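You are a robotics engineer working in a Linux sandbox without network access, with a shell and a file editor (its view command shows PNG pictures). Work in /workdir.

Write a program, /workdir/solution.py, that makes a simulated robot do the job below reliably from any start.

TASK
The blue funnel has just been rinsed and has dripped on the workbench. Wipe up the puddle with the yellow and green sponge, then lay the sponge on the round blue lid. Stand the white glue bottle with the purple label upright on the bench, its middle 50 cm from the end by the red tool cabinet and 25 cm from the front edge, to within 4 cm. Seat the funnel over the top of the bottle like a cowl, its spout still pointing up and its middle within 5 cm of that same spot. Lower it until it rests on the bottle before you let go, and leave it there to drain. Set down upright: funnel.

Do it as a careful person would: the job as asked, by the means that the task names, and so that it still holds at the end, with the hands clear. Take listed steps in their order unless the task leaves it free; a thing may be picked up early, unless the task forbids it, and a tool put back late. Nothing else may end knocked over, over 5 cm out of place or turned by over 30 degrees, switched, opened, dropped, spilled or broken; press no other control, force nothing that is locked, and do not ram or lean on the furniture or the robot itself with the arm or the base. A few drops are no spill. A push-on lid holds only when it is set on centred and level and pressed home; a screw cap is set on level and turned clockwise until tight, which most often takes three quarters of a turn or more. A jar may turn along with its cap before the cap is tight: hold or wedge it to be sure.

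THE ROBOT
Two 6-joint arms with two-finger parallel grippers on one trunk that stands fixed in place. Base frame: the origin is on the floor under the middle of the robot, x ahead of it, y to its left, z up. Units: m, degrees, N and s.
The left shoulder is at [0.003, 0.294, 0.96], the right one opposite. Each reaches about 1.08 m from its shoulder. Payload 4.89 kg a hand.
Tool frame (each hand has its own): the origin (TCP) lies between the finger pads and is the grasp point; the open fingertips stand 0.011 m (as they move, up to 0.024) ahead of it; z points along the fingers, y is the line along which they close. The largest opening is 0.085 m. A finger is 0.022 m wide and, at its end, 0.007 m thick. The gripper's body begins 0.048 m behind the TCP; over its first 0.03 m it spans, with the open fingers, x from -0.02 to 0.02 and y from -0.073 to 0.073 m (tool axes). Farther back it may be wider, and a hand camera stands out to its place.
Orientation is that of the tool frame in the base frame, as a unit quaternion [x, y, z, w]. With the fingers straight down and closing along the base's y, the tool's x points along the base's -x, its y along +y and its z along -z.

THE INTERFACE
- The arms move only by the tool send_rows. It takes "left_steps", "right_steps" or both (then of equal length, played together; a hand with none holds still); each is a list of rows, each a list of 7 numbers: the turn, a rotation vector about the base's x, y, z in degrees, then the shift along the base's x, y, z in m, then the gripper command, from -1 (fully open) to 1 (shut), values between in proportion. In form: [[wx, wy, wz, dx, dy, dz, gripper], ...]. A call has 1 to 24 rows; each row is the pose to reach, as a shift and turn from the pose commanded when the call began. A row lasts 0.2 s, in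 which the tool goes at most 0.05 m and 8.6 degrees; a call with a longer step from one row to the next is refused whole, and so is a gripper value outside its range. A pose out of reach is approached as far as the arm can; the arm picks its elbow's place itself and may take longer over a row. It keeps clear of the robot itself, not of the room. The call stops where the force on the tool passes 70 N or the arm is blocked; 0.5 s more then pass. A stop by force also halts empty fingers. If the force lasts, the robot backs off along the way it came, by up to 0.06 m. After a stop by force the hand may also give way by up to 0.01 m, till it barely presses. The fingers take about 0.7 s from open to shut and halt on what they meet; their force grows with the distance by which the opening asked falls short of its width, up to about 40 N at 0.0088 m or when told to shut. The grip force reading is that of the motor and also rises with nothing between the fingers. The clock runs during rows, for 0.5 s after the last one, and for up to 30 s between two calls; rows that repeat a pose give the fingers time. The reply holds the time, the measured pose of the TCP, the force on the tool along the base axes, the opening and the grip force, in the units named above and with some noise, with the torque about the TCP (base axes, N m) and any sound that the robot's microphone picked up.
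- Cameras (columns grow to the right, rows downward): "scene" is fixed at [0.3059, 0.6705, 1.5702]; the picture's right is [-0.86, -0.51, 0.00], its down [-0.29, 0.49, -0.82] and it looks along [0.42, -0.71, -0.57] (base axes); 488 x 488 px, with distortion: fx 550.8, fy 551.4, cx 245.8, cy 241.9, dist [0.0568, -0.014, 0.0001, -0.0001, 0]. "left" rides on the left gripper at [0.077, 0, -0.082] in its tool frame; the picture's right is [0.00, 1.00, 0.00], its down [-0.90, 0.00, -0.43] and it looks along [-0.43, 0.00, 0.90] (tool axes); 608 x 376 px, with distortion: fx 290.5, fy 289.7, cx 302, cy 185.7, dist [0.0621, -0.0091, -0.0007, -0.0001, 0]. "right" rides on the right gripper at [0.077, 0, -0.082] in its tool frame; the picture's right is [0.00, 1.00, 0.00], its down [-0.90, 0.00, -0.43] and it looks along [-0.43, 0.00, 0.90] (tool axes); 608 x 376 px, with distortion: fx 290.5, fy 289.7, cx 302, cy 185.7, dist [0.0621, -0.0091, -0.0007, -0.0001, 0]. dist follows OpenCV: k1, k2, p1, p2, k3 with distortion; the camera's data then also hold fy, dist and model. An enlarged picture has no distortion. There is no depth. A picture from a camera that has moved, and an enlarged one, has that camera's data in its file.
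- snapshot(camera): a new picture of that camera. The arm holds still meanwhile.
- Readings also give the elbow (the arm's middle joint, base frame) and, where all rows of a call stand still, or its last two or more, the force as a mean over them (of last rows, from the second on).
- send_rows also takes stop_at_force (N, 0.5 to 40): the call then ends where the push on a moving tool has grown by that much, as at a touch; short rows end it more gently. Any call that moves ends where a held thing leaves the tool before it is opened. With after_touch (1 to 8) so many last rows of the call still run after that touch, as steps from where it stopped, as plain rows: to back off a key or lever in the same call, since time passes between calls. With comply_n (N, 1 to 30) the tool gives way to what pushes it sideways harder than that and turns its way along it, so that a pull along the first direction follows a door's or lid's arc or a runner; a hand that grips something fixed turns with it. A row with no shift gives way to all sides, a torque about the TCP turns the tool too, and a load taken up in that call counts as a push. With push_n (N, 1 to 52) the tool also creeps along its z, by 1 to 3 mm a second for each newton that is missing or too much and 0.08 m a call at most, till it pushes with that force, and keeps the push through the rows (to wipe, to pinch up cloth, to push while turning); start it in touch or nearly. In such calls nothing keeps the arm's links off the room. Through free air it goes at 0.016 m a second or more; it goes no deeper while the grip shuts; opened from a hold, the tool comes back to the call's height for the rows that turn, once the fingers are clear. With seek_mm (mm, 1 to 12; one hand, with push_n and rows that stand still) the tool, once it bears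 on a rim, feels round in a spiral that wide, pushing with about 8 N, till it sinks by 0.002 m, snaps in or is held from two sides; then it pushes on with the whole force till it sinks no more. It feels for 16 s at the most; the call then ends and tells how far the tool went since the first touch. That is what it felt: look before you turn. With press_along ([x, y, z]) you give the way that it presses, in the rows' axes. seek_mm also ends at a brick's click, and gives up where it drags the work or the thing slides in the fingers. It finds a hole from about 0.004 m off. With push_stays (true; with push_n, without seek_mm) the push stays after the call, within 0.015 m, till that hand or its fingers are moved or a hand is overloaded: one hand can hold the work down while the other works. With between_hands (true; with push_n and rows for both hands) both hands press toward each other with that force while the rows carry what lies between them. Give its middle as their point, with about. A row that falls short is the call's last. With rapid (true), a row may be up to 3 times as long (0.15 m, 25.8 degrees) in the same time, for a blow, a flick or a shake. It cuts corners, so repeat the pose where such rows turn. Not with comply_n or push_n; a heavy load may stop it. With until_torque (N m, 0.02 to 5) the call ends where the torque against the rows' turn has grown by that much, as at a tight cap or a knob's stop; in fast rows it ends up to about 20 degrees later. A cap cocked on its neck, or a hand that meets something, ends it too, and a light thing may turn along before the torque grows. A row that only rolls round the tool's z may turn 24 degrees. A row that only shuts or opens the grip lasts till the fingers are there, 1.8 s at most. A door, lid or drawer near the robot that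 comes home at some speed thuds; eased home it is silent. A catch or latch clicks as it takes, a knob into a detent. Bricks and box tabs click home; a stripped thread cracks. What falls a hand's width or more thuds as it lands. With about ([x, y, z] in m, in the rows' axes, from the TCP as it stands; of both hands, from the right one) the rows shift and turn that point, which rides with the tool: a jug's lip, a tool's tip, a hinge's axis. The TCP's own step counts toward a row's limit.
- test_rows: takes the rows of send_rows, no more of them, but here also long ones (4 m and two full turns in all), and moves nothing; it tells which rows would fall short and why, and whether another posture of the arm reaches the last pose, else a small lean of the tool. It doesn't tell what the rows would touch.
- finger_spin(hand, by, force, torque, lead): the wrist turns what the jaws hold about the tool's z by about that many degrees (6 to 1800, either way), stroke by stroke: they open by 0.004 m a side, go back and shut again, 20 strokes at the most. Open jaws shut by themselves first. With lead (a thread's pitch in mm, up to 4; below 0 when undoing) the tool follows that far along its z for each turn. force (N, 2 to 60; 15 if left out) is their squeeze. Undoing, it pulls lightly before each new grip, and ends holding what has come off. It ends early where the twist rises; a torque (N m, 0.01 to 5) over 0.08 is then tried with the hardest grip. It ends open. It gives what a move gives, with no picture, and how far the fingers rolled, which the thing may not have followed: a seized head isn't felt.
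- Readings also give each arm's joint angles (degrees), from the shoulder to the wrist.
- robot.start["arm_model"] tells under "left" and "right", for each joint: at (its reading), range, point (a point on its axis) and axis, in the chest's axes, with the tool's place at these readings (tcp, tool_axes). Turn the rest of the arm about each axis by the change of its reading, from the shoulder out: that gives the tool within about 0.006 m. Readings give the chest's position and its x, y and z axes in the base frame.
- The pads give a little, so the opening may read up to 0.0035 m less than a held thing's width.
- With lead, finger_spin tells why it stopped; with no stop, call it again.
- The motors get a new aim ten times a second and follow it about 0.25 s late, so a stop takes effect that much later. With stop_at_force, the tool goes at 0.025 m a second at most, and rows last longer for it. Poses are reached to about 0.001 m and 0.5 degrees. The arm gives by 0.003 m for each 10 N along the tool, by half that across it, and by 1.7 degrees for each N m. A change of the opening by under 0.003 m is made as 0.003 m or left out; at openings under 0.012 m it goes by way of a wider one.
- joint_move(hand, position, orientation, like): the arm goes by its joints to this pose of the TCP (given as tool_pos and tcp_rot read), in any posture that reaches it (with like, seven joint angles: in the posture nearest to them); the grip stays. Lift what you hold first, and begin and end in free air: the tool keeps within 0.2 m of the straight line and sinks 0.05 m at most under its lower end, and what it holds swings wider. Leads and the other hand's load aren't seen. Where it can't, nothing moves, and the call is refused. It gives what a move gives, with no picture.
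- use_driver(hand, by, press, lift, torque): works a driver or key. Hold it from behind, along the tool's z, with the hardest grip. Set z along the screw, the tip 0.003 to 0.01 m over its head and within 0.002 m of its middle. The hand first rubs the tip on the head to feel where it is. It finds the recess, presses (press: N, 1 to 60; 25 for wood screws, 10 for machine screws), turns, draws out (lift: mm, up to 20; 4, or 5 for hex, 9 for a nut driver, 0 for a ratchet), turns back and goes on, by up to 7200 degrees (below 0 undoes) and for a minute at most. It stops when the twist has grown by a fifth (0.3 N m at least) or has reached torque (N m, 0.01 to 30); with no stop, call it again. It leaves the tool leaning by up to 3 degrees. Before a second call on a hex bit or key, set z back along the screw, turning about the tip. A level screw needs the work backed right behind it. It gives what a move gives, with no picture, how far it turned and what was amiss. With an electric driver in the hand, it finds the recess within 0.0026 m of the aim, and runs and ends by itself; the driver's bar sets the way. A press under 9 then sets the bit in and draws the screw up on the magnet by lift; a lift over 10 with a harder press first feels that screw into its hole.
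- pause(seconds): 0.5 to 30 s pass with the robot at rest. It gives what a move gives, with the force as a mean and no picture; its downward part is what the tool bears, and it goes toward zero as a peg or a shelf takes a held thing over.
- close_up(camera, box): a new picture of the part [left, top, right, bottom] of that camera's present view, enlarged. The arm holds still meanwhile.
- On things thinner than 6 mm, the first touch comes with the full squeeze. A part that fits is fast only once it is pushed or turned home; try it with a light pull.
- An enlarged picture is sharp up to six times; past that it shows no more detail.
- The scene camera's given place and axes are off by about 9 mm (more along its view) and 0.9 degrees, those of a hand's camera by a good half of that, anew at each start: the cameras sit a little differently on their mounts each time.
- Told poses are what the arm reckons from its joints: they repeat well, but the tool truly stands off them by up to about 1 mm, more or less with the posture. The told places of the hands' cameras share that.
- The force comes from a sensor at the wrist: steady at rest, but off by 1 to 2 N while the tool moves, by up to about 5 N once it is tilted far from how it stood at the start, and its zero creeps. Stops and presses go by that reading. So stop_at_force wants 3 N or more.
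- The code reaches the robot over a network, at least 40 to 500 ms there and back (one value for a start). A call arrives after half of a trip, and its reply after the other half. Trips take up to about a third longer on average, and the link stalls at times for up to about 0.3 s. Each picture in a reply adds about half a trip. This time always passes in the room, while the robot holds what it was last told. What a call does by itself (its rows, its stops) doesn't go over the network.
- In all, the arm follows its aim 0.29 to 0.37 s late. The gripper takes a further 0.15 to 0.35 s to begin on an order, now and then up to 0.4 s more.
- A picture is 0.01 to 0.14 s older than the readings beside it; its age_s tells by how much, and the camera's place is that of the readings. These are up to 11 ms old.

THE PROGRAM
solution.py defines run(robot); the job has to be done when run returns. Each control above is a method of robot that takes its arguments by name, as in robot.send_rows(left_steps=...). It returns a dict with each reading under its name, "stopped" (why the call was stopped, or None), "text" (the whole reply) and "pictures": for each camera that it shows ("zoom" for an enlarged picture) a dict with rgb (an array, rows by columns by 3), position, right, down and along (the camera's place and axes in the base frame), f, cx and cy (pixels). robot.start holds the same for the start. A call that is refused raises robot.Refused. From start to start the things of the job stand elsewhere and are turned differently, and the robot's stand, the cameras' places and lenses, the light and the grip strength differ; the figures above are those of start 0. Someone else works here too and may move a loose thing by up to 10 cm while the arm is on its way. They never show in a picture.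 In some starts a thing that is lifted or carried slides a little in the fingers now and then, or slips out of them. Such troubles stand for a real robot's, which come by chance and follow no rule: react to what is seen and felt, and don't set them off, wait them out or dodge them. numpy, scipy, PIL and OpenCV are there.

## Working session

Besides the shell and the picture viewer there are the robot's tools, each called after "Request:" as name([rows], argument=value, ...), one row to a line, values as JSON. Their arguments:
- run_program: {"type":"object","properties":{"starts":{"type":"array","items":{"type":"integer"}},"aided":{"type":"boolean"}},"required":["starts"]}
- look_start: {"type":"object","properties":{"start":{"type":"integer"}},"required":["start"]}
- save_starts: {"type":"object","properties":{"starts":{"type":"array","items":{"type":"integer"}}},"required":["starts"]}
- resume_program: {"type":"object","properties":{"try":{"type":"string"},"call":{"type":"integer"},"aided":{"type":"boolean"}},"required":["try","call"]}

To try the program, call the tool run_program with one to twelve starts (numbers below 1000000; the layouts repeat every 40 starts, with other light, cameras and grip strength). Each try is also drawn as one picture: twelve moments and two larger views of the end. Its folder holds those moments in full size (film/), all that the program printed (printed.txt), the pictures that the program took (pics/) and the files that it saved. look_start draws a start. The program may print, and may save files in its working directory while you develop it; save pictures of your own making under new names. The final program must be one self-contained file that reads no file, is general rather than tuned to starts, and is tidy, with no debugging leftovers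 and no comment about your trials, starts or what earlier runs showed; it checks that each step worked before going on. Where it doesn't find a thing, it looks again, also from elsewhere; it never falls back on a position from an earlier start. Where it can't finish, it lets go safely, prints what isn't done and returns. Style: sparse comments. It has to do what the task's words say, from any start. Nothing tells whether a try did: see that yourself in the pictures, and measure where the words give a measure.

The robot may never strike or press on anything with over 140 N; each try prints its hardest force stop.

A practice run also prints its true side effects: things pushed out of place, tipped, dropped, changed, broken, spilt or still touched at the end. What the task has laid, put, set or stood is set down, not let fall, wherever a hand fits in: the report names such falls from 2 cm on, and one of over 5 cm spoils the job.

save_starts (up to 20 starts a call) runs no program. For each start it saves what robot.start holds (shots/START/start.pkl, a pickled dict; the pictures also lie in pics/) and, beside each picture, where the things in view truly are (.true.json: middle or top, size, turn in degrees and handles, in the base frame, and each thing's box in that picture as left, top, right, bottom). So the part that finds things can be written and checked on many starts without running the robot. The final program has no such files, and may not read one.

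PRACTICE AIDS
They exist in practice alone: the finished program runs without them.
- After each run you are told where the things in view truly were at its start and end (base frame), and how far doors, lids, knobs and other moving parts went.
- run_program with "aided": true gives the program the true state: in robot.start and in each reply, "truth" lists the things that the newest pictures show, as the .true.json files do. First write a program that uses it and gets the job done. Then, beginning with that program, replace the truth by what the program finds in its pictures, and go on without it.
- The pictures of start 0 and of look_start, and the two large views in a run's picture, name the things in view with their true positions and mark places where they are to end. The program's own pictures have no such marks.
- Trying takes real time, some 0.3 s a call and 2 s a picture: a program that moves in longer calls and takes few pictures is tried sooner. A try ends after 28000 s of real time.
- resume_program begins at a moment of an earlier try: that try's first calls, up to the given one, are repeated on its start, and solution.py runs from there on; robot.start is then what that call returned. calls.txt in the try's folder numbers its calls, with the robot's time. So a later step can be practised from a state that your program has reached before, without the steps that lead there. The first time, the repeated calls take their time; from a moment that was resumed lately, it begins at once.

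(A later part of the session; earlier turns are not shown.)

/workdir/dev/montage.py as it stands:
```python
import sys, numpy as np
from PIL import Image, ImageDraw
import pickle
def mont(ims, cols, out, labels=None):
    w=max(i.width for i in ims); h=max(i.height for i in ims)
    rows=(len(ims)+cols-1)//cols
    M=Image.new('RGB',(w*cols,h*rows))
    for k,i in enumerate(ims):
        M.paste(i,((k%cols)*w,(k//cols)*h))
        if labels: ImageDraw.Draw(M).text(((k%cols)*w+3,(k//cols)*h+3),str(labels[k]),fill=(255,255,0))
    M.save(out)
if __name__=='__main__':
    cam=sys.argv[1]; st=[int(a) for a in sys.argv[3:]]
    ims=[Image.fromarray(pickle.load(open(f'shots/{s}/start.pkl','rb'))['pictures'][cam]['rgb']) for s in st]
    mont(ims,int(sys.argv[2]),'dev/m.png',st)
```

View /workdir/dev/m.png

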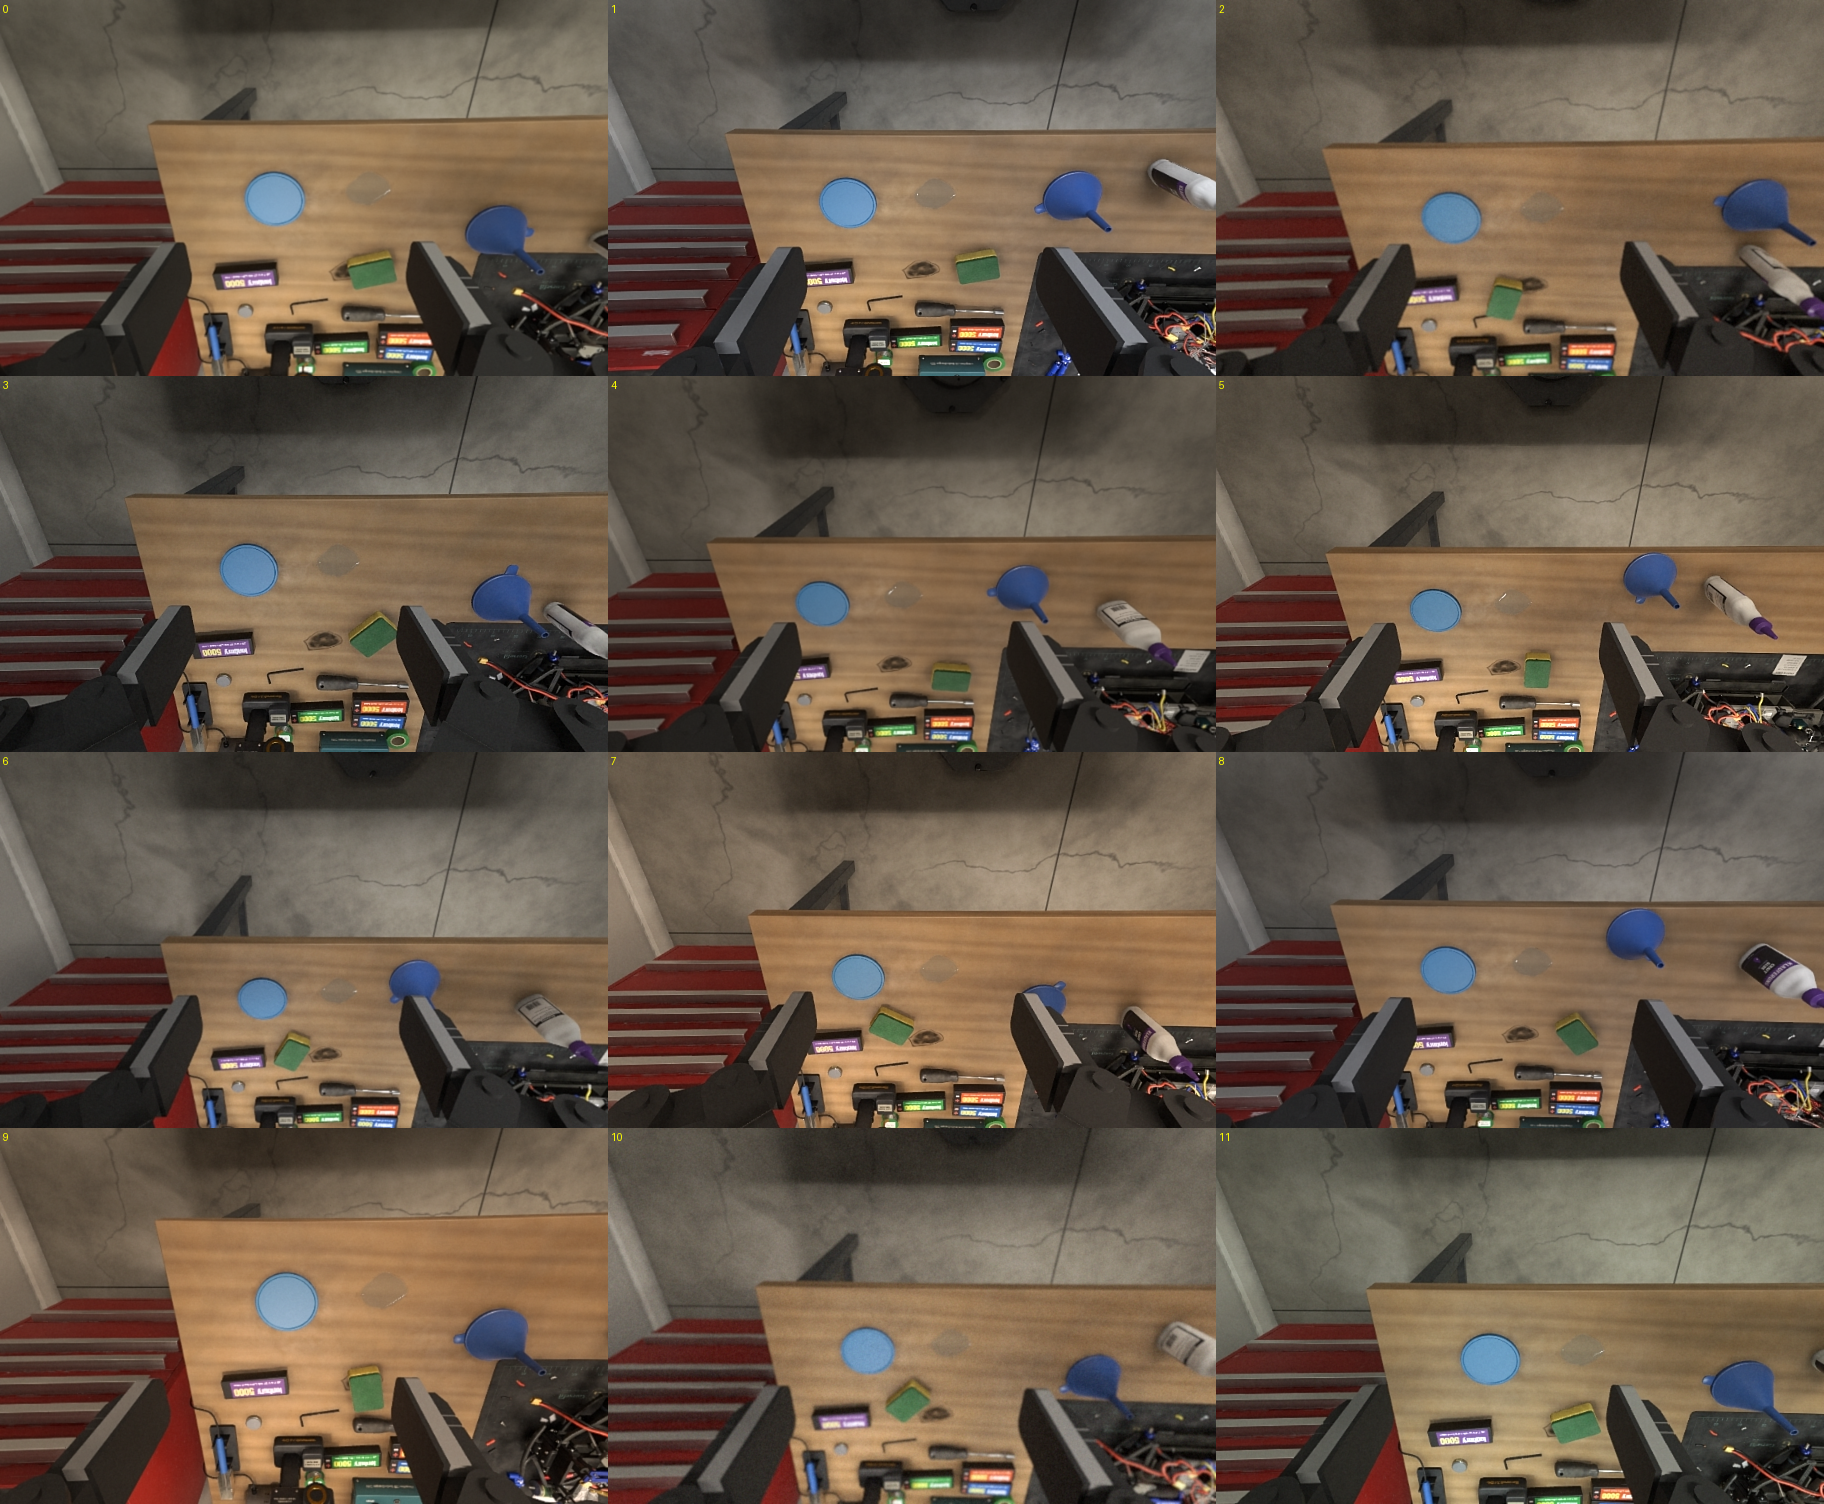

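```bash
cd /workdir; cat > dev/kin.py <<'E'
import numpy as np, pickle
from scipy.spatial.transform import Rotation as Rot
class Kin:
    def __init__(s, start, side):
        m=start['arm_model'][side]; s.idx=[0,1,3,4,5,6]
        s.o=np.array(start['chest position'])
        s.at=np.radians(m['at'])[s.idx]; s.rng=np.radians(m['range'])[s.idx]
        s.pt=np.array(m['point'])[s.idx]+s.o; s.ax=np.array(m['axis'])[s.idx]
        s.ax/=np.linalg.norm(s.ax,axis=1)[:,None]
        s.tcp=np.array(m['tcp'])+s.o; s.R=Rot.from_matrix(np.array(m['tool_axes']).T).as_matrix()
    def fk(s,q):
        R=np.eye(3); t=np.zeros(3); P=[];A=[]
        for i in range(6):
            P.append(R@s.pt[i]+t); A.append(R@s.ax[i])
            Ri=Rot.from_rotvec(s.ax[i]*(q[i]-s.at[i])).as_matrix()
            t=t+R@(s.pt[i]-Ri@s.pt[i]); R=R@Ri
        return R@s.tcp+t, R@s.R, np.array(P), np.array(A)
    def ik(s,p,R,q=None):
        q=s.at.copy() if q is None else q.copy()
        for _ in range(100):
            pp,RR,P,A=s.fk(q)
            e=np.r_[p-pp,0.3*Rot.from_matrix(R@RR.T).as_rotvec()]
            if np.linalg.norm(e)<2e-4: return q
            J=np.vstack([np.cross(A,pp-P).T,0.3*A.T])
            dq=J.T@np.linalg.solve(J@J.T+1e-4*np.eye(6),e)
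            q=np.clip(q+dq*min(1,0.3/np.abs(dq).max()),s.rng[:,0],s.rng[:,1])
        return None
def tool(az,tilt):
    return Rot.from_euler('z',az,degrees=True).as_matrix()@Rot.from_euler('y',-tilt,degrees=True).as_matrix()@np.diag([-1.,1,-1])
if __name__=='__main__':
    st=pickle.load(open('shots/0/start.pkl','rb'))
    for side,pts in [('left',[(0.84,-0.1,0.95),(0.84,-0.1,1.10),(0.79,-0.05,1.1),(0.55,0.09,0.9),(0.57,0.36,0.95)]),('right',[(0.9,-0.178,0.82),(0.866,-0.056,0.82),(0.866,-0.056,0.92),(0.9,0.03,0.82),(0.84,-0.1,1.1),(0.84,0,1.1)])]:
        k=Kin(st,side)
        for p in pts:
            az=np.degrees(np.arctan2(p[1]-k.pt[0][1],p[0]-k.pt[0][0]))
            for tilt in (0,15,30,45,60,90):
                q=k.ik(np.array(p),tool(az,tilt))
                print(side,p,round(az),tilt,None if q is None else np.degrees(q).round(0), None if q is None else k.fk(q)[2][:,2].round(2))
E
python3 dev/kin.py
```

```text
left (0.84, -0.1, 0.95) -34 0 None None
left (0.84, -0.1, 0.95) -34 15 [ 25.  62.  28. 105.  88.  -9.] [0.96 0.96 1.16 1.16 1.16 1.09]
left (0.84, -0.1, 0.95) -34 30 [ 24.  53.  52. 135.  85.  -8.] [0.96 0.96 1.21 1.11 1.11 1.07]
left (0.84, -0.1, 0.95) -34 45 [ 24.  51.  65. 161.  83.  -7.] [0.96 0.96 1.23 1.05 1.05 1.05]
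left (0.84, -0.1, 0.95) -34 60 [ 23.  54.  71. 185.  81.  -5.] [0.96 0.96 1.21 0.98 0.98 1.02]
left (0.84, -0.1, 0.95) -34 90 [ 23.  68.  65. 223.  79.  -0.] [0.96 0.96 1.12 0.85 0.85 0.95]
left (0.84, -0.1, 1.1) -34 0 None None
left (0.84, -0.1, 1.1) -34 15 None None
left (0.84, -0.1, 1.1) -34 30 [ 24.  50.  35. 115.  85.  -8.] [0.96 0.96 1.23 1.26 1.26 1.22]
left (0.84, -0.1, 1.1) -34 45 [ 24.  44.  55. 144.  83.  -7.] [0.96 0.96 1.26 1.2  1.2  1.2 ]
left (0.84, -0.1, 1.1) -34 60 [ 23.  44.  66. 169.  81.  -5.] [0.96 0.96 1.27 1.13 1.13 1.17]
left (0.84, -0.1, 1.1) -34 90 [ 23.  55.  66. 211.  79.  -0.] [0.96 0.96 1.2  1.   1.   1.1 ]
left (0.79, -0.05, 1.1) -33 0 None None
left (0.79, -0.05, 1.1) -33 15 [23. 47. 35. 96. 88. -9.] [0.96 0.96 1.25 1.31 1.31 1.24]
left (0.79, -0.05, 1.1) -33 30 [ 22.  37.  58. 125.  85.  -9.] [0.96 0.96 1.3  1.26 1.26 1.22]
left (0.79, -0.05, 1.1) -33 45 [ 22.  34.  73. 151.  82.  -8.] [0.96 0.96 1.31 1.2  1.2  1.2 ]
left (0.79, -0.05, 1.1) -33 60 [ 21.  35.  82. 176.  80.  -6.] [0.96 0.96 1.31 1.13 1.13 1.17]
left (0.79, -0.05, 1.1) -33 90 [ 20.  47.  83. 220.  78.  -0.] [0.96 0.96 1.25 1.   1.   1.1 ]
left (0.55, 0.09, 0.9) -34 0 [ 21.  20. 103. 123.  90. -13.] [0.96 0.96 1.36 1.14 1.14 1.04]
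left (0.55, 0.09, 0.9) -34 15 [ 19.  16. 115. 146.  86. -14.] [0.96 0.96 1.37 1.11 1.11 1.04]
left (0.55, 0.09, 0.9) -34 30 [ 17.  16. 125. 171.  82. -14.] [0.96 0.96 1.37 1.06 1.06 1.02]
left (0.55, 0.09, 0.9) -34 45 [ 15.  21. 133. 198.  77. -13.] [0.96 0.96 1.36 1.   1.   1.  ]
left (0.55, 0.09, 0.9) -34 60 [ 13.  32. 136. 227.  72. -11.] [0.96 0.96 1.32 0.94 0.94 0.97]
left (0.55, 0.09, 0.9) -34 90 None None
left (0.57, 0.36, 0.95) -7 0 [ -8.   7. 112. 119.  90. -15.] [0.96 0.96 1.38 1.19 1.19 1.09]
left (0.57, 0.36, 0.95) -7 15 [-11.   2. 123. 140.  86. -17.] [0.96 0.96 1.38 1.16 1.16 1.09]
left (0.57, 0.36, 0.95) -7 30 [-13.  -0. 134. 163.  80. -17.] [0.96 0.96 1.39 1.11 1.11 1.07]
left (0.57, 0.36, 0.95) -7 45 [-16.   4. 143. 190.  74. -17.] [0.96 0.96 1.38 1.05 1.05 1.05]
left (0.57, 0.36, 0.95) -7 60 [-19.  17. 149. 223.  68. -14.] [0.96 0.96 1.37 0.99 0.99 1.02]
left (0.57, 0.36, 0.95) -7 90 None None
right (0.9, -0.178, 0.82) 16 0 [  7.  64.  39. 103.  90.  -9.] [0.96 0.96 1.15 1.06 1.06 0.96]
right (0.9, -0.178, 0.82) 16 15 [  7.  56.  60. 131.  88.  -9.] [0.96 0.96 1.2  1.03 1.03 0.96]
right (0.9, -0.178, 0.82) 16 30 [  6.  53.  74. 156.  85.  -9.] [0.96 0.96 1.21 0.98 0.98 0.94]
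right (0.9, -0.178, 0.82) 16 45 [  5.  55.  81. 181.  82.  -8.] [0.96 0.96 1.2  0.92 0.92 0.92]
right (0.9, -0.178, 0.82) 16 60 [  4.  60.  84. 203.  80.  -6.] [0.96 0.96 1.17 0.85 0.85 0.89]
right (0.9, -0.178, 0.82) 16 90 [  4.  77.  72. 239.  78.  -0.] [0.96 0.96 1.06 0.72 0.72 0.82]
right (0.866, -0.056, 0.82) 24 0 [ 16.  66.  34. 100.  90.  -9.] [0.96 0.96 1.13 1.06 1.06 0.96]
right (0.866, -0.056, 0.82) 24 15 [ 15.  57.  57. 129.  88.  -9.] [0.96 0.96 1.19 1.03 1.03 0.96]
right (0.866, -0.056, 0.82) 24 30 [ 14.  54.  71. 155.  85.  -9.] [0.96 0.96 1.21 0.98 0.98 0.94]
right (0.866, -0.056, 0.82) 24 45 [ 13.  56.  79. 179.  82.  -8.] [0.96 0.96 1.2  0.92 0.92 0.92]
right (0.866, -0.056, 0.82) 24 60 [ 13.  61.  81. 202.  80.  -6.] [0.96 0.96 1.17 0.85 0.85 0.89]
right (0.866, -0.056, 0.82) 24 90 [ 12.  78.  69. 237.  78.  -0.] [0.96 0.96 1.05 0.72 0.72 0.82]
right (0.866, -0.056, 0.92) 24 0 [16. 64. 23. 88. 90. -9.] [0.96 0.96 1.15 1.16 1.16 1.06]
right (0.866, -0.056, 0.92) 24 15 [ 15.  52.  52. 119.  88.  -9.] [0.96 0.96 1.22 1.13 1.13 1.06]
right (0.866, -0.056, 0.92) 24 30 [ 14.  47.  69. 145.  85.  -9.] [0.96 0.96 1.25 1.08 1.08 1.04]
right (0.866, -0.056, 0.92) 24 45 [ 13.  47.  79. 170.  82.  -8.] [0.96 0.96 1.25 1.02 1.02 1.02]
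right (0.866, -0.056, 0.92) 24 60 [ 13.  51.  83. 194.  80.  -6.] [0.96 0.96 1.23 0.95 0.95 0.99]
right (0.866, -0.056, 0.92) 24 90 [ 12.  66.  76. 232.  78.  -0.] [0.96 0.96 1.13 0.82 0.82 0.92]
right (0.9, 0.03, 0.82) 28 0 None None
right (0.9, 0.03, 0.82) 28 15 [ 20.  70.  32. 116.  88.  -8.] [0.96 0.96 1.11 1.03 1.03 0.96]
right (0.9, 0.03, 0.82) 28 30 [ 19.  64.  52. 145.  85.  -8.] [0.96 0.96 1.15 0.98 0.98 0.94]
right (0.9, 0.03, 0.82) 28 45 [ 18.  64.  62. 170.  83.  -7.] [0.96 0.96 1.15 0.92 0.92 0.92]
right (0.9, 0.03, 0.82) 28 60 [ 18.  68.  65. 192.  81.  -5.] [0.96 0.96 1.12 0.85 0.85 0.89]
right (0.9, 0.03, 0.82) 28 90 [ 17.  85.  51. 225.  79.  -0.] [0.96 0.96 1.   0.72 0.72 0.82]
right (0.84, -0.1, 1.1) 22 0 None None
right (0.84, -0.1, 1.1) 22 15 [ 12.  41.  44. 100.  87. -10.] [0.96 0.96 1.28 1.31 1.31 1.24]
right (0.84, -0.1, 1.1) 22 30 [ 12.  33.  65. 128.  85.  -9.] [0.96 0.96 1.31 1.26 1.26 1.22]
right (0.84, -0.1, 1.1) 22 45 [ 11.  30.  78. 153.  82.  -8.] [0.96 0.96 1.33 1.2  1.2  1.2 ]
right (0.84, -0.1, 1.1) 22 60 [ 10.  32.  87. 178.  79.  -6.] [0.96 0.96 1.32 1.13 1.13 1.17]
right (0.84, -0.1, 1.1) 22 90 [  9.  44.  88. 222.  77.  -0.] [0.96 0.96 1.26 1.   1.   1.1 ]
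right (0.84, 0, 1.1) 28 0 None None
right (0.84, 0, 1.1) 28 15 [19. 52. 26. 93. 88. -9.] [0.96 0.96 1.22 1.31 1.31 1.24]
right (0.84, 0, 1.1) 28 30 [ 18.  40.  53. 123.  85.  -9.] [0.96 0.96 1.28 1.26 1.26 1.22]
right (0.84, 0, 1.1) 28 45 [ 17.  36.  69. 149.  82.  -8.] [0.96 0.96 1.3  1.2  1.2  1.2 ]
right (0.84, 0, 1.1) 28 60 [ 17.  37.  78. 174.  80.  -6.] [0.96 0.96 1.3  1.13 1.13 1.17]
right (0.84, 0, 1.1) 28 90 [ 16.  49.  79. 218.  78.  -0.] [0.96 0.96 1.24 1.   1.   1.1 ]
```

```bash
cd /workdir; cat > dev/lib0.py <<'E'
import numpy as np, cv2, pickle
from scipy.spatial.transform import Rotation as Rot

def tool(az,tilt):
    return Rot.from_euler('z',az,degrees=True).as_matrix()@Rot.from_euler('y',-tilt,degrees=True).as_matrix()@np.diag([-1.,1,-1])

class Bot:
    def __init__(s,robot):
        s.r=robot; s.last=dict(robot.start); s.grip={'left':-1.,'right':-1.}; s.log=[]; s.truth={}
        s.note(robot.start,'start')
    def note(s,rep,tag):
        s.last.update(rep)
        for t in (rep.get('truth') or []) if not isinstance(rep.get('truth'),dict) else rep['truth'].get('things',[]):
            s.truth[t['name']]=t
        s.log.append((tag,rep)); return rep
    def pos(s,h): return np.array(s.last[h+'_tool_pos'])
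    def rot(s,h): return Rot.from_quat(s.last[h+'_tcp_rot']).as_matrix()
    def send(s,h,rows,**kw):
        return s.note(s.r.send_rows(**{h+'_steps':rows},**kw),'rows')
    def move(s,h,p,R=None,grip=None,step=0.04,**kw):
        if grip is not None: s.grip[h]=grip
        while True:
            d=np.array(p)-s.pos(h); w=np.zeros(3) if R is None else Rot.from_matrix(R@s.rot(h).T).as_rotvec(degrees=True)
            n=max(1,int(np.ceil(max(np.linalg.norm(d)/step,np.linalg.norm(w)/8))))
            rows=[[*map(float,w*k/n),*map(float,d*k/n),s.grip[h]] for k in range(1,min(n,24)+1)]
            rep=s.send(h,rows,**kw)
            if n<=24 or rep['stopped']: return rep
    def snap(s,c,tag='snap'): return s.note(s.r.snapshot(camera=c),tag)
    def zoom(s,c,box,tag='zoom'): return s.note(s.r.close_up(camera=c,box=[int(b) for b in box]),tag)
    def save(s): pickle.dump(s.log,open('log.pkl','wb'))
def project(cam,P):
    d=np.atleast_2d(P)-cam['position']; z=d@cam['along']; x=d@cam['right']/z; y=d@cam['down']/z
    k=cam.get('dist',np.zeros(5)); r2=x*x+y*y; g=1+k[0]*r2+k[1]*r2*r2
    return np.c_[cam['f']*(x*g+2*k[2]*x*y+k[3]*(r2+2*x*x))+cam['cx'],cam.get('fy',cam['f'])*(y*g+k[2]*(r2+2*y*y)+2*k[3]*x*y)+cam['cy']]
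E
cat > dev/ex1.py <<'E'
def run(robot):
    b=Bot(robot)
    print(robot.start['truth'])
    T=b.truth
    rep=b.move('right',[0.6,-0.2,1.1],tool(0,0)); print(rep['text'], list(rep['pictures']), list(rep))
    rep=b.snap('right'); print(rep['text'])
    cam=rep['pictures']['right']
    u=project(cam,[0.66,-0.15,0.8])[0]
    rep=b.zoom('right',[u[0]-70,u[1]-50,u[0]+70,u[1]+50]); print(rep['text'],{k:(v if k!='rgb' else v.shape) for k,v in rep['pictures']['zoom'].items()})
    b.move('right',[0.45,-0.4,1.2],tool(0,0))
    for name,h in (('glue bottle',0.89),('funnel',0.86)):
        c=np.array(T[name]['centre'])
        R=tool(-15,60)
        b.move('left',[c[0]-0.2,c[1]+0.05,1.1],R)
        b.move('left',[c[0]-0.2,c[1]+0.05,0.98],R)
        cam=b.snap('left')['pictures']['left']
        u=project(cam,c)[0]
        b.zoom('left',[u[0]-110,u[1]-100,u[0]+110,u[1]+100])
        b.move('left',[c[0]-0.2,c[1]+0.05,1.1],R)
    print(T)
    b.save()
E
cat dev/lib0.py dev/ex1.py > solution.py
```

```text
(no output)
```

Request:
run_program(starts=[0], aided=true)

```text
start 0: the program ran to its end; ended at 19 s after 14 calls; force stops 0; side effects: sponge was laid on the spill, not wiped over it; picture: runs/002_start0/film.png
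truly, at the start (base frame, m): sponge middle [0.86, -0.125, 0.816]; lid middle [0.69, -0.33, 0.805], turned -90.0 degrees; glue bottle middle [0.78, 0.336, 0.887], turned -71.0 degrees; arms' mounting strip top [0.675, 0.45, 0.8], turned -90.0 degrees; funnel middle [0.764, 0.13, 0.862], turned 84.0 degrees
truly, at the end (base frame, m): sponge middle [0.86, -0.125, 0.816]; lid middle [0.69, -0.33, 0.805], turned -90.0 degrees; glue bottle middle [0.78, 0.336, 0.887], turned -71.0 degrees; funnel middle [0.764, 0.13, 0.862], turned 84.0 degrees; front right wheel hub middle [0.867, 0.308, 0.854], turned to 0.0 degrees (shut 0.0, open 360.0); 8 mm socket screw middle [0.865, 0.223, 0.804], turned -90.0 degrees; wire offcut middle [0.88, 0.164, 0.804], turned -90.0 degrees
truly, parts that move: front right wheel hub turns from 0 (shut) to 360 (open) degrees: 0 at the start, 0 to 0 on the way, 0 at the end; front outer door latch turns from 0 (shut) to 90 (open) degrees: 0 at the start, 0 to 0 on the way, 0 at the end; outer battery door turns from 0 (shut) to 90 (open) degrees: 90 at the start, 90 to 90 on the way, 90 at the end
 0.393, 0.869], 'now': 0.0, 'shut_open': [0.0, 90.0]}, 'yellow motor lead': {'name': 'yellow motor lead', 'centre': [0.945, 0.462, 0.886], 'corners': [[0.973, 0.453, 0.886], [0.906, 0.473, 0.862], [0.906, 0.473, 0.862], [0.973, 0.453, 0.886]], 'top_z': 0.909}, 'red power lead': {'name': 'red power lead', 'centre': [0.949, 0.377, 0.877], 'corners': [[0.988, 0.38, 0.879], [0.957, 0.411, 0.868], [0.927, 0.377, 0.874], [0.943, 0.348, 0.876]], 'top_z': 0.884}, 'blue motor lead': {'name': 'blue motor lead', 'centre': [0.941, 0.457, 0.869], 'corners': [[0.954, 0.463, 0.869], [0.954, 0.463, 0.869], [0.932, 0.451, 0.863], [0.935, 0.447, 0.863]],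 'top_z': 0.875}, '8 mm socket screw': {'name': '8 mm socket screw', 'centre': [0.865, 0.223, 0.804], 'size': [0.011, 0.006, 0.005], 'yaw': -90.0, 'tilt': 9, 'foot_top_z': [0.801, 0.808]}, 'parts list': {'name': 'parts list', 'centre': [0.859, 0.57, 0.803], 'corners': [[0.895, 0.597, 0.802], [0.827, 0.601, 0.802], [0.824, 0.543, 0.802], [0.892, 0.539, 0.802]], 'top_z': 0.803, 'own_corners': [[0.827, 0.601, 0.802], [0.824, 0.543, 0.802], [0.892, 0.539, 0.802], [0.895, 0.597, 0.802]], 'lies_open': 1.0}, 'outer battery door': {'name': 'outer battery door', 'centre': [0.916, 0.457, 0.818], 'handles': [[0.894, 0.376, 0.821]], 'moves': 'turns', 'axis': [0.0, -1.0, 0.0], 'pivot': [0.938, 0.45, 0.821], 'now': 90.0, 'shut_open': [0.0, 90.0]}, '12 mm socket screw': {'name': '12 mm socket screw', 'centre': [0.862, 0.467, 0.804], 'size': [0.01, 0.015, 0.005], 'yaw': -90.0, 'tilt': 6, 'foot_top_z': [0.801, 0.808]}, 'bullet connector': {'name': 'bullet connector', 'centre': [0.902, 0.475, 0.859], 'size': [0.008, 0.011, 0.01], 'yaw': -90.0, 'tilt': 2, 'foot_top_z': [0.854, 0.864]}, 'balance lead': {'name': 'balance lead', 'centre': [0.92, 0.35, 0.849], 'corners': [[0.931, 0.36, 0.85], [0.931, 0.36, 0.85], [0.909, 0.342, 0.846], [0.909, 0.342, 0.846]], 'top_z': 0.85}, 'outer pack socket': {'name': 'outer pack socket', 'centre': [0.926, 0.208, 0.806], 'size': [0.015, 0.008, 0.017], 'yaw': -16.0, 'tilt': 90, 'foot_top_z': [0.802, 0.81]}, 'black battery lead': {'name': 'black battery lead', 'centre': [0.943, 0.285, 0.852], 'corners': [[0.966, 0.367, 0.871], [0.966, 0.367, 0.871], [0.925, 0.216, 0.806], [0.925, 0.216, 0.806]], 'top_z': 0.874}, 'red battery lead': {'name': 'red battery lead', 'centre': [0.949, 0.284, 0.853], 'corners': [[0.971, 0.366, 0.872], [0.971, 0.366, 0.872], [0.932, 0.214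, 0.806], [0.932, 0.214, 0.806]], 'top_z': 0.875}}
```

```bash
cd /workdir; ls -R runs/002_start0 | head -60; cat runs/002_start0/calls.txt; head -c 6000 runs/002_start0/printed.txt
```

```text
runs/002_start0:
calls.txt
film
film.png
log.pkl
pics
printed.txt
solution.py

runs/002_start0/film:
00_0s.png
01_0s.png
02_5s.png
03_5s.png
04_5s.png
05_10s.png
06_10s.png
07_16s.png
08_16s.png
09_16s.png
10_19s.png
11_19s.png

runs/002_start0/pics:
000_left.json
000_left.png
000_right.json
000_right.png
000_scene.json
000_scene.png
002_right.json
002_right.png
003_zoom.json
003_zoom.png
008_left.json
008_left.png
009_zoom.json
009_zoom.png
015_left.json
015_left.png
016_zoom.json
016_zoom.png
1 1.8 s send_rows
2 2.1 s snapshot
3 2.6 s close_up
4 5.0 s send_rows
5 8.0 s send_rows
6 9.7 s send_rows
7 10.0 s snapshot
8 10.4 s close_up
9 12.2 s send_rows
10 14.5 s send_rows
11 16.2 s send_rows
12 16.5 s snapshot
13 16.9 s close_up
14 18.7 s send_rows
[{'name': 'sponge', 'centre': [0.86, -0.125, 0.816], 'corners': [[0.901, -0.16, 0.803], [0.876, -0.074, 0.803], [0.819, -0.09, 0.803], [0.843, -0.176, 0.817]], 'top_z': 0.832}, {'name': 'lid', 'centre': [0.69, -0.33, 0.805], 'size': [0.122, 0.122, 0.01], 'yaw': -90.0, 'tilt': 0, 'foot_top_z': [0.8, 0.809]}, {'name': 'glue bottle', 'centre': [0.78, 0.336, 0.887], 'size': [0.066, 0.042, 0.175], 'yaw': -71.0, 'tilt': 0, 'foot_top_z': [0.8, 0.975]}, {'name': "arms' mounting strip", 'top': [0.675, 0.45, 0.8], 'size': [1.8, 0.25], 'yaw': -90.0}, {'name': 'funnel', 'centre': [0.764, 0.13, 0.862], 'size': [0.135, 0.115, 0.125], 'yaw': 84.0, 'tilt': 0, 'foot_top_z': [0.8, 0.925]}]
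clock: 1.8
left_tool_pos: [0.3627, 0.1374, 1.289]
left_tcp_rot: [0.0, 1.0, 0.0, 0.0]
left_contact_force: [-0.3, 0.1, -0.1]
left_moment: [0.0, -0.05, -0.01]
left_grip_width: 0.0852
left_gripper_force: 0.0
left_joint angles: [24.2, -9.4, 0.0, 76.6, 67.2, 90.0, 24.2]
left_elbow: [-0.0059, 0.4421, 1.3789]
right_tool_pos: [0.6001, -0.1997, 1.1004]
right_tcp_rot: [0.001, 1.0, -0.001, -0.001]
right_contact_force: [-0.3, 0.0, 0.3]
right_moment: [0.0, -0.04, -0.01]
right_grip_width: 0.0852
right_gripper_force: 0.0
right_joint angles: [8.9, 10.5, 0.0, 84.7, 95.1, 90.1, 9.1]
right_elbow: [0.1359, -0.4009, 1.3779]
right joints allow a turn about the tool's z of: [160.0, -180.0]
chest position: [-0.0002, 0.0, 0.9602]
chest axes: [[1.0, 0.0001, 0.0001], [-0.0001, 1.0, 0.0], [-0.0001, 0.0, 1.0]] [] ['stopped', 'text', 'clock', 'left_tool_pos', 'left_tcp_rot', 'left_contact_force', 'left_moment', 'left_grip_width', 'left_gripper_force', 'left_joint angles', 'left_elbow', 'right_tool_pos', 'right_tcp_rot', 'right_contact_force', 'right_moment', 'right_grip_width', 'right_gripper_force', 'right_joint angles', 'right_elbow', "right joints allow a turn about the tool's z of", 'chest position', 'chest axes', 'truth', 'pictures']
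taken
3.78 times; it has an f, cx and cy of its own {'position': array([ 0.5233, -0.1998,  1.1817]), 'right': array([ 3.7e-03,  1.0e+00, -1.0e-04]), 'down': array([ 0.902 , -0.0032,  0.4316]), 'along': array([ 0.4316, -0.0017, -0.902 ]), 'f': 1099.1, 'cx': 169.1, 'cy': 304.3, 'age_s': 0.035, 'rgb': (378, 608, 3)}
{'sponge': {'name': 'sponge', 'centre': [0.86, -0.125, 0.816], 'corners': [[0.901, -0.16, 0.803], [0.876, -0.074, 0.803], [0.819, -0.09, 0.803], [0.843, -0.176, 0.817]], 'top_z': 0.832}, 'lid': {'name': 'lid', 'centre': [0.69, -0.33, 0.805], 'size': [0.122, 0.122, 0.01], 'yaw': -90.0, 'tilt': 0, 'foot_top_z': [0.8, 0.809]}, 'glue bottle': {'name': 'glue bottle', 'centre': [0.78, 0.336, 0.887], 'size': [0.066, 0.042, 0.175], 'yaw': -71.0, 'tilt': 0, 'foot_top_z': [0.8, 0.975]}, "arms' mounting strip": {'name': "arms' mounting strip", 'top': [0.675, 0.45, 0.8], 'size': [1.8, 0.25], 'yaw': -90.0}, 'funnel': {'name': 'funnel', 'centre': [0.764, 0.13, 0.862], 'size': [0.135, 0.115, 0.125], 'yaw': 84.0, 'tilt': 0, 'foot_top_z': [0.8, 0.925]}, 'swollen battery pack': {'name': 'swollen battery pack', 'centre': [0.875, -0.4, 0.815], 'size': [0.139, 0.047, 0.03], 'yaw': -85.0, 'tilt': 0, 'foot_top_z': [0.8, 0.83]}, 'front right wheel hub': {'name': 'front right wheel hub', 'centre': [0.867, 0.308, 0.854], 'moves': 'turns', 'axis': [1.0, 0.0, 0.0], 'pivot': [0.872, 0.308, 0.854], 'now': 0.0, 'shut_open': [0.0, 360.0]}, 'wire offcut': {'name': 'wire offcut', 'centre': [0.88, 0.164, 0.804], 'size': [0.021, 0.016, 0.005], 'yaw': -90.0, 'tilt': 0, 'foot_top_z': [0.801, 0.807]}, 'balance plug': {'name': 'balance plug', 'centre': [0.908, 0.338, 0.847], 'size': [0.014, 0.012, 0.005], 'yaw': -90.0, 'tilt': 0, 'foot_top_z': [0.844, 0.85]}, 'black power lead': {'name': 'black power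 lead', 'centre': [0.944, 0.384, 0.873], 'corners': [[0.982, 0.384, 0.879], [0.952, 0.417, 0.868], [0.922, 0.381, 0.864], [0.931, 0.365, 0.874]], 'top_z': 0.879}, 'front outer door latch': {'name': 'front outer door latch', 'centre': [0.942, 0.397, 0.869], 'handles': [[0.942, 0.393, 0.869]], 'moves': 'turns', 'axis': [0.0, 0.0, 1.0], 'pivot': [0.942, 0.393, 0.869], 'now': 0.0, 'shut_open': [0.0, 90.0]}, 'yellow motor lead': {'name': 'yellow motor lead', 'centre': [0.945, 0.462, 0.886], 'corners': [[0.973, 0.453, 0.886], [0.906, 0.473, 0.862], [0.906, 0.473, 0.862], [0.973, 0.453, 0.886]], 'top_z': 0.909}, 'red power lead': {'name': 'red power lead', 'centre': [0.949, 0.377, 0.877], 'corners': [[0.988, 0.38, 0.879], [0.957, 0.411, 0.868], [0.927, 0.377, 0.874], [0.943, 0.348, 0.876]], 'top_z': 0.884}, 'blue motor lead': {'name': 'blue motor lead', 'centre': [0.941, 0.457, 0.869], 'corners': [[0.954, 0.463, 0.869], [0.954, 0.463, 0.869], [0.932, 0.451, 0.863], [0.935, 0.447, 0.863]], 'top_z': 0.875}, '8 mm socket screw': {'name': '8 mm socket screw', 'centre': [0.865, 0.223, 0.804], 'size': [0.011, 0.006, 0.005], 'yaw': -90.0, 'tilt': 9, 'foot_top_z': [0.801, 0.808]}, 'parts list': {'name': 'parts list', 'centre': [0.859, 0.57, 0.803], 'corners': [[0.895, 0.597, 0.802], [0.827, 0.601, 0.802], [0.824, 0.543, 0.802], [0.892, 0.539, 0.802]], 'top_z': 0.803, 'own_corners': [[0.827, 0.601, 0.802], [0.824, 0.543, 0.802], [0.892, 0.539, 0.802], [0.895, 0.597, 0.802]], 'lies_open': 1.0}, 'outer battery door': {'name': 'outer battery door', 'centre': [0.916, 0.457, 0.818], 'handles': [[0.894, 0.376, 0.821]], 'moves': 'turns', 'axis': [0.0, -1.0, 0.0], 'pivot': [0.938, 0.45, 0.821], 'now': 90.0, 'shut_open': [0.0, 90.0]}, '12 mm socket screw': {'name': '12 mm socket screw', 'centre':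 [0.862, 0.467, 0.804], 'size': [0.01, 0.015, 0.005], 'yaw': -90.0, 'tilt': 6, 'foot_top_z': [0.801, 0.808]}, 'bullet connector': {'name': 'bullet connector', 'centre': [0.902, 0.475, 0.859], 'size': [0.008, 0.011, 0.01], 'yaw': -90.0, 'tilt': 2, 'foot_top_z': [0.854, 0.864]}, 'balance lead': {'name': 'balance lead', 'centre': [0.92, 0.35, 0.849], 'corners': [[0.931, 0.36, 0.85], [0.931, 0.36, 0.85], [0.909, 0.342, 0.846], [0.909, 0.342, 0.846]], 'top_z': 0.85}, 'outer pack socket': {
```

```bash
cd /workdir; cat > dev/mp.py <<'E'
import sys,os; sys.path.insert(0,'/workdir/dev')
from montage import mont
from PIL import Image
mont([Image.open(f).convert('RGB') for f in sys.argv[2:]],int(sys.argv[1]),'/workdir/dev/m.png',['/'.join(f.split('/')[-3::2]) for f in sys.argv[2:]])
E
cd runs/002_start0/pics; python3 /workdir/dev/mp.py 2 002_right.png 003_zoom.png 008_left.png 009_zoom.png 015_left.png 016_zoom.png; cat 009_zoom.json
```

```text
{"position": [0.474, 0.4144, 0.954], "right": [0.2642, 0.9645, -0.0007], "down": [0.0765, -0.0203, 0.9969], "along": [0.9615, -0.2634, -0.0792], "f": 552.9, "cx": 296.5, "cy": 260.8, "age_s": 0.018}
```

View /workdir/dev/m.png

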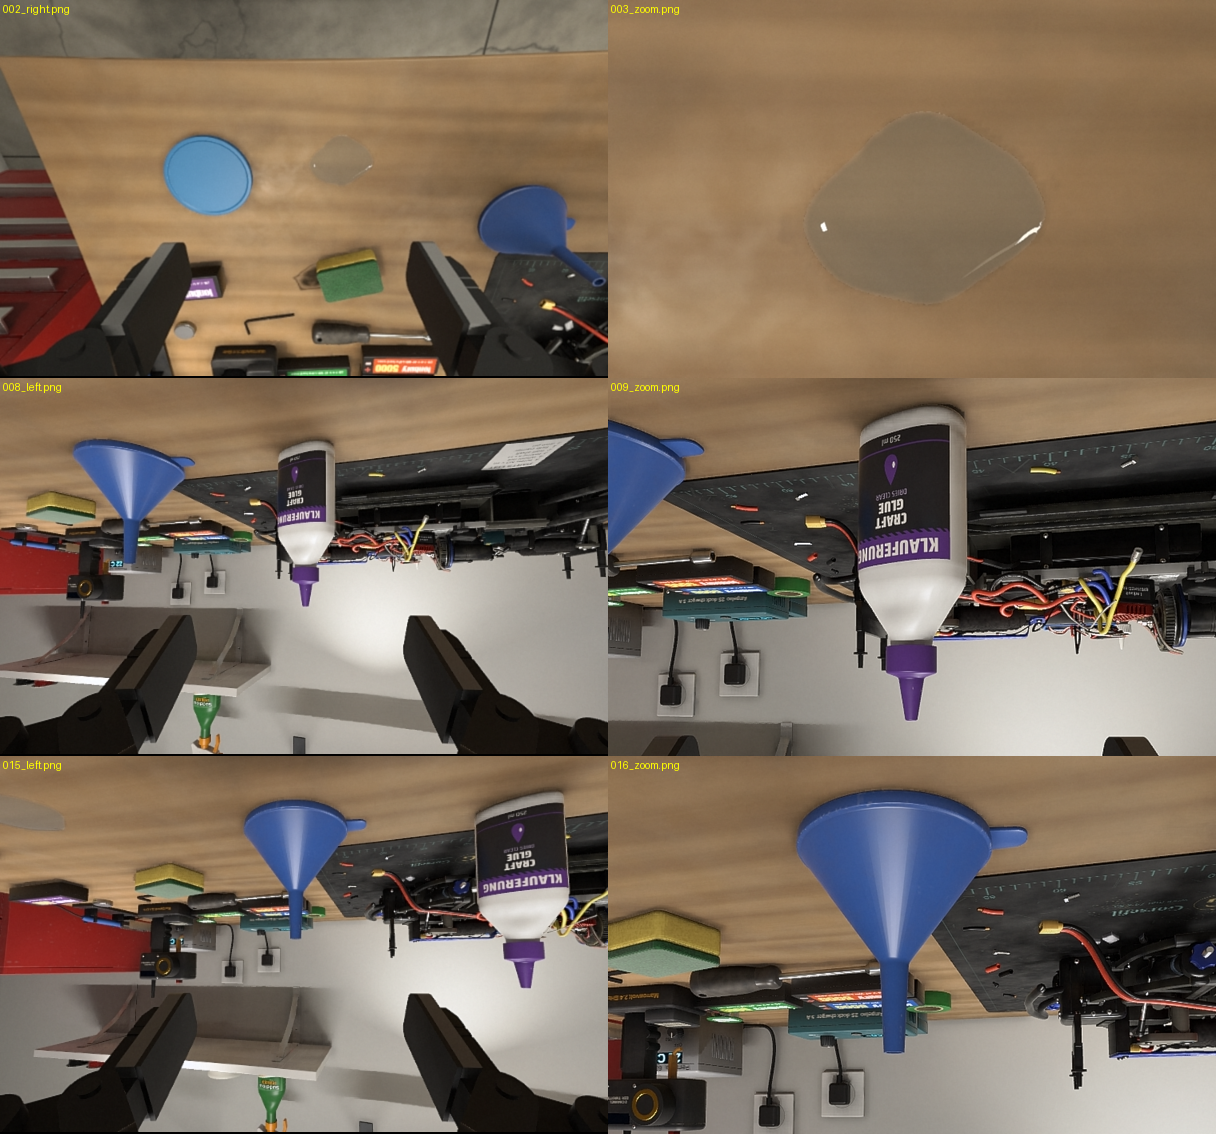

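```bash
cd /workdir; cat > dev/prof.py <<'E'
import pickle,numpy as np,cv2,sys
sys.path.insert(0,'dev'); from lib0 import *
log=pickle.load(open('runs/002_start0/log.pkl','rb'))
Z=[r['pictures']['zoom'] for t,r in log if t=='zoom']
outs=[]
for cam,c in ((Z[1],(0.78,0.336)),(Z[2],(0.763,0.12))):
    c=np.array(c); v=c-cam['position'][:2]; v/=np.linalg.norm(v); s=np.array([v[1],-v[0]])
    S,H=np.meshgrid(np.arange(-0.08,0.08,0.00025),np.arange(0.99,0.78,-0.00025))
    P=np.stack([c[0]+S*s[0],c[1]+S*s[1],H],-1).reshape(-1,3)
    u=project(cam,P).reshape(*S.shape,2).astype(np.float32)
    im=cv2.remap(cam['rgb'],u[...,0],u[...,1],cv2.INTER_LINEAR)
    hsv=cv2.cvtColor(im,cv2.COLOR_RGB2HSV)
    m=(hsv[...,0]>100)&(hsv[...,0]<150)&(hsv[...,1]>90)&(hsv[...,2]>40)
    n,l,st,_=cv2.connectedComponentsWithStats(m.astype(np.uint8))
    k=l[220 if c[1]>0.3 else 500,320]; m=l==k
    for r in range(0,m.shape[0],8):
        i=np.nonzero(m[r])[0]
        if len(i): print('%.3f w%.1f c%.1f;'%(H[r,0]-0.8,(i[-1]-i[0]+1)/4,(i[-1]+i[0])/8-80),end=' ')
    print()
    for z in np.arange(0.8,0.99,0.01):
        r=int((0.99-z)/0.00025); cv2.line(im,(0,r),(20,r),(255,255,0)); cv2.putText(im,'%d'%round((z-0.8)*1000),(22,r+4),0,0.4,(255,255,0))
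    outs.append(im)
cv2.imwrite('dev/m.png',np.hstack(outs)[...,::-1])
p=Z[0]['rgb']; print(p[200,320],p[200,500],p[60,320],p[200,120])
E
python3 dev/prof.py
```

```text
0.174 w6.2 c1.8; 0.172 w7.0 c1.6; 0.170 w7.8 c1.8; 0.168 w8.0 c1.6; 0.166 w8.8 c1.8; 0.164 w9.5 c1.6; 0.162 w10.2 c1.8; 0.160 w11.0 c1.6; 0.158 w11.2 c1.8; 0.156 w12.0 c1.6; 0.154 w12.8 c1.5; 0.152 w13.5 c1.6; 0.150 w9.2 c5.2; 0.148 w26.5 c1.9; 0.146 w27.5 c1.9; 0.144 w27.5 c1.9; 0.142 w27.5 c1.9; 0.140 w27.5 c1.9; 0.138 w27.5 c1.9; 0.136 w27.5 c1.9; 0.134 w27.5 c1.9; 0.132 w4.0 c2.1; 
0.190 w160.0 c-0.1; 0.188 w160.0 c-0.1; 0.186 w160.0 c-0.1; 0.184 w160.0 c-0.1; 0.182 w160.0 c-0.1; 0.180 w160.0 c-0.1; 0.178 w160.0 c-0.1; 0.176 w160.0 c-0.1; 0.174 w160.0 c-0.1; 0.172 w160.0 c-0.1; 0.170 w160.0 c-0.1; 0.168 w160.0 c-0.1; 0.166 w160.0 c-0.1; 0.164 w160.0 c-0.1; 0.162 w160.0 c-0.1; 0.160 w160.0 c-0.1; 0.158 w160.0 c-0.1; 0.156 w160.0 c-0.1; 0.154 w160.0 c-0.1; 0.152 w160.0 c-0.1; 0.150 w160.0 c-0.1; 0.148 w160.0 c-0.1; 0.146 w160.0 c-0.1; 0.144 w160.0 c-0.1; 0.142 w160.0 c-0.1; 0.140 w160.0 c-0.1; 0.138 w160.0 c-0.1; 0.136 w160.0 c-0.1; 0.134 w160.0 c-0.1; 0.132 w160.0 c-0.1; 0.130 w160.0 c-0.1; 0.128 w160.0 c-0.1; 0.126 w160.0 c-0.1; 0.124 w160.0 c-0.1; 0.122 w160.0 c-0.1; 0.120 w160.0 c-0.1; 0.118 w160.0 c-0.1; 0.116 w160.0 c-0.1; 0.114 w160.0 c-0.1; 0.112 w160.0 c-0.1; 0.110 w160.0 c-0.1; 0.108 w160.0 c-0.1; 0.106 w160.0 c-0.1; 0.104 w160.0 c-0.1; 0.102 w160.0 c-0.1; 0.100 w160.0 c-0.1; 0.098 w160.0 c-0.1; 0.096 w160.0 c-0.1; 0.094 w160.0 c-0.1; 0.092 w160.0 c-0.1; 0.090 w160.0 c-0.1; 0.088 w160.0 c-0.1; 0.086 w160.0 c-0.1; 0.084 w160.0 c-0.1; 0.082 w160.0 c-0.1; 0.080 w160.0 c-0.1; 0.078 w160.0 c-0.1; 0.076 w160.0 c-0.1; 0.074 w160.0 c-0.1; 0.072 w160.0 c-0.1; 0.070 w160.0 c-0.1; 0.068 w160.0 c-0.1; 0.066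 w160.0 c-0.1; 0.064 w160.0 c-0.1; 0.062 w160.0 c-0.1; 0.060 w160.0 c-0.1; 0.058 w160.0 c-0.1; 0.056 w160.0 c-0.1; 0.054 w160.0 c-0.1; 0.052 w160.0 c-0.1; 0.050 w160.0 c-0.1; 0.048 w160.0 c-0.1; 0.046 w160.0 c-0.1; 0.044 w160.0 c-0.1; 0.042 w160.0 c-0.1; 0.040 w160.0 c-0.1; 0.038 w160.0 c-0.1; 0.036 w160.0 c-0.1; 0.034 w160.0 c-0.1; 0.032 w160.0 c-0.1; 0.030 w160.0 c-0.1; 0.028 w160.0 c-0.1; 0.026 w160.0 c-0.1; 0.024 w160.0 c-0.1; 0.022 w160.0 c-0.1; 0.020 w160.0 c-0.1; 0.018 w160.0 c-0.1; 0.016 w160.0 c-0.1; 0.014 w160.0 c-0.1; 0.012 w160.0 c-0.1; 0.010 w160.0 c-0.1; 0.008 w160.0 c-0.1; 0.006 w160.0 c-0.1; 0.004 w160.0 c-0.1; 0.002 w160.0 c-0.1; 0.000 w160.0 c-0.1; -0.002 w160.0 c-0.1; -0.004 w160.0 c-0.1; -0.006 w160.0 c-0.1; -0.008 w160.0 c-0.1; -0.010 w160.0 c-0.1; -0.012 w160.0 c-0.1; -0.014 w160.0 c-0.1; -0.016 w160.0 c-0.1; -0.018 w160.0 c-0.1; 
[135 116  89] [145 113  80] [157 127  90] [159 126  89]
```

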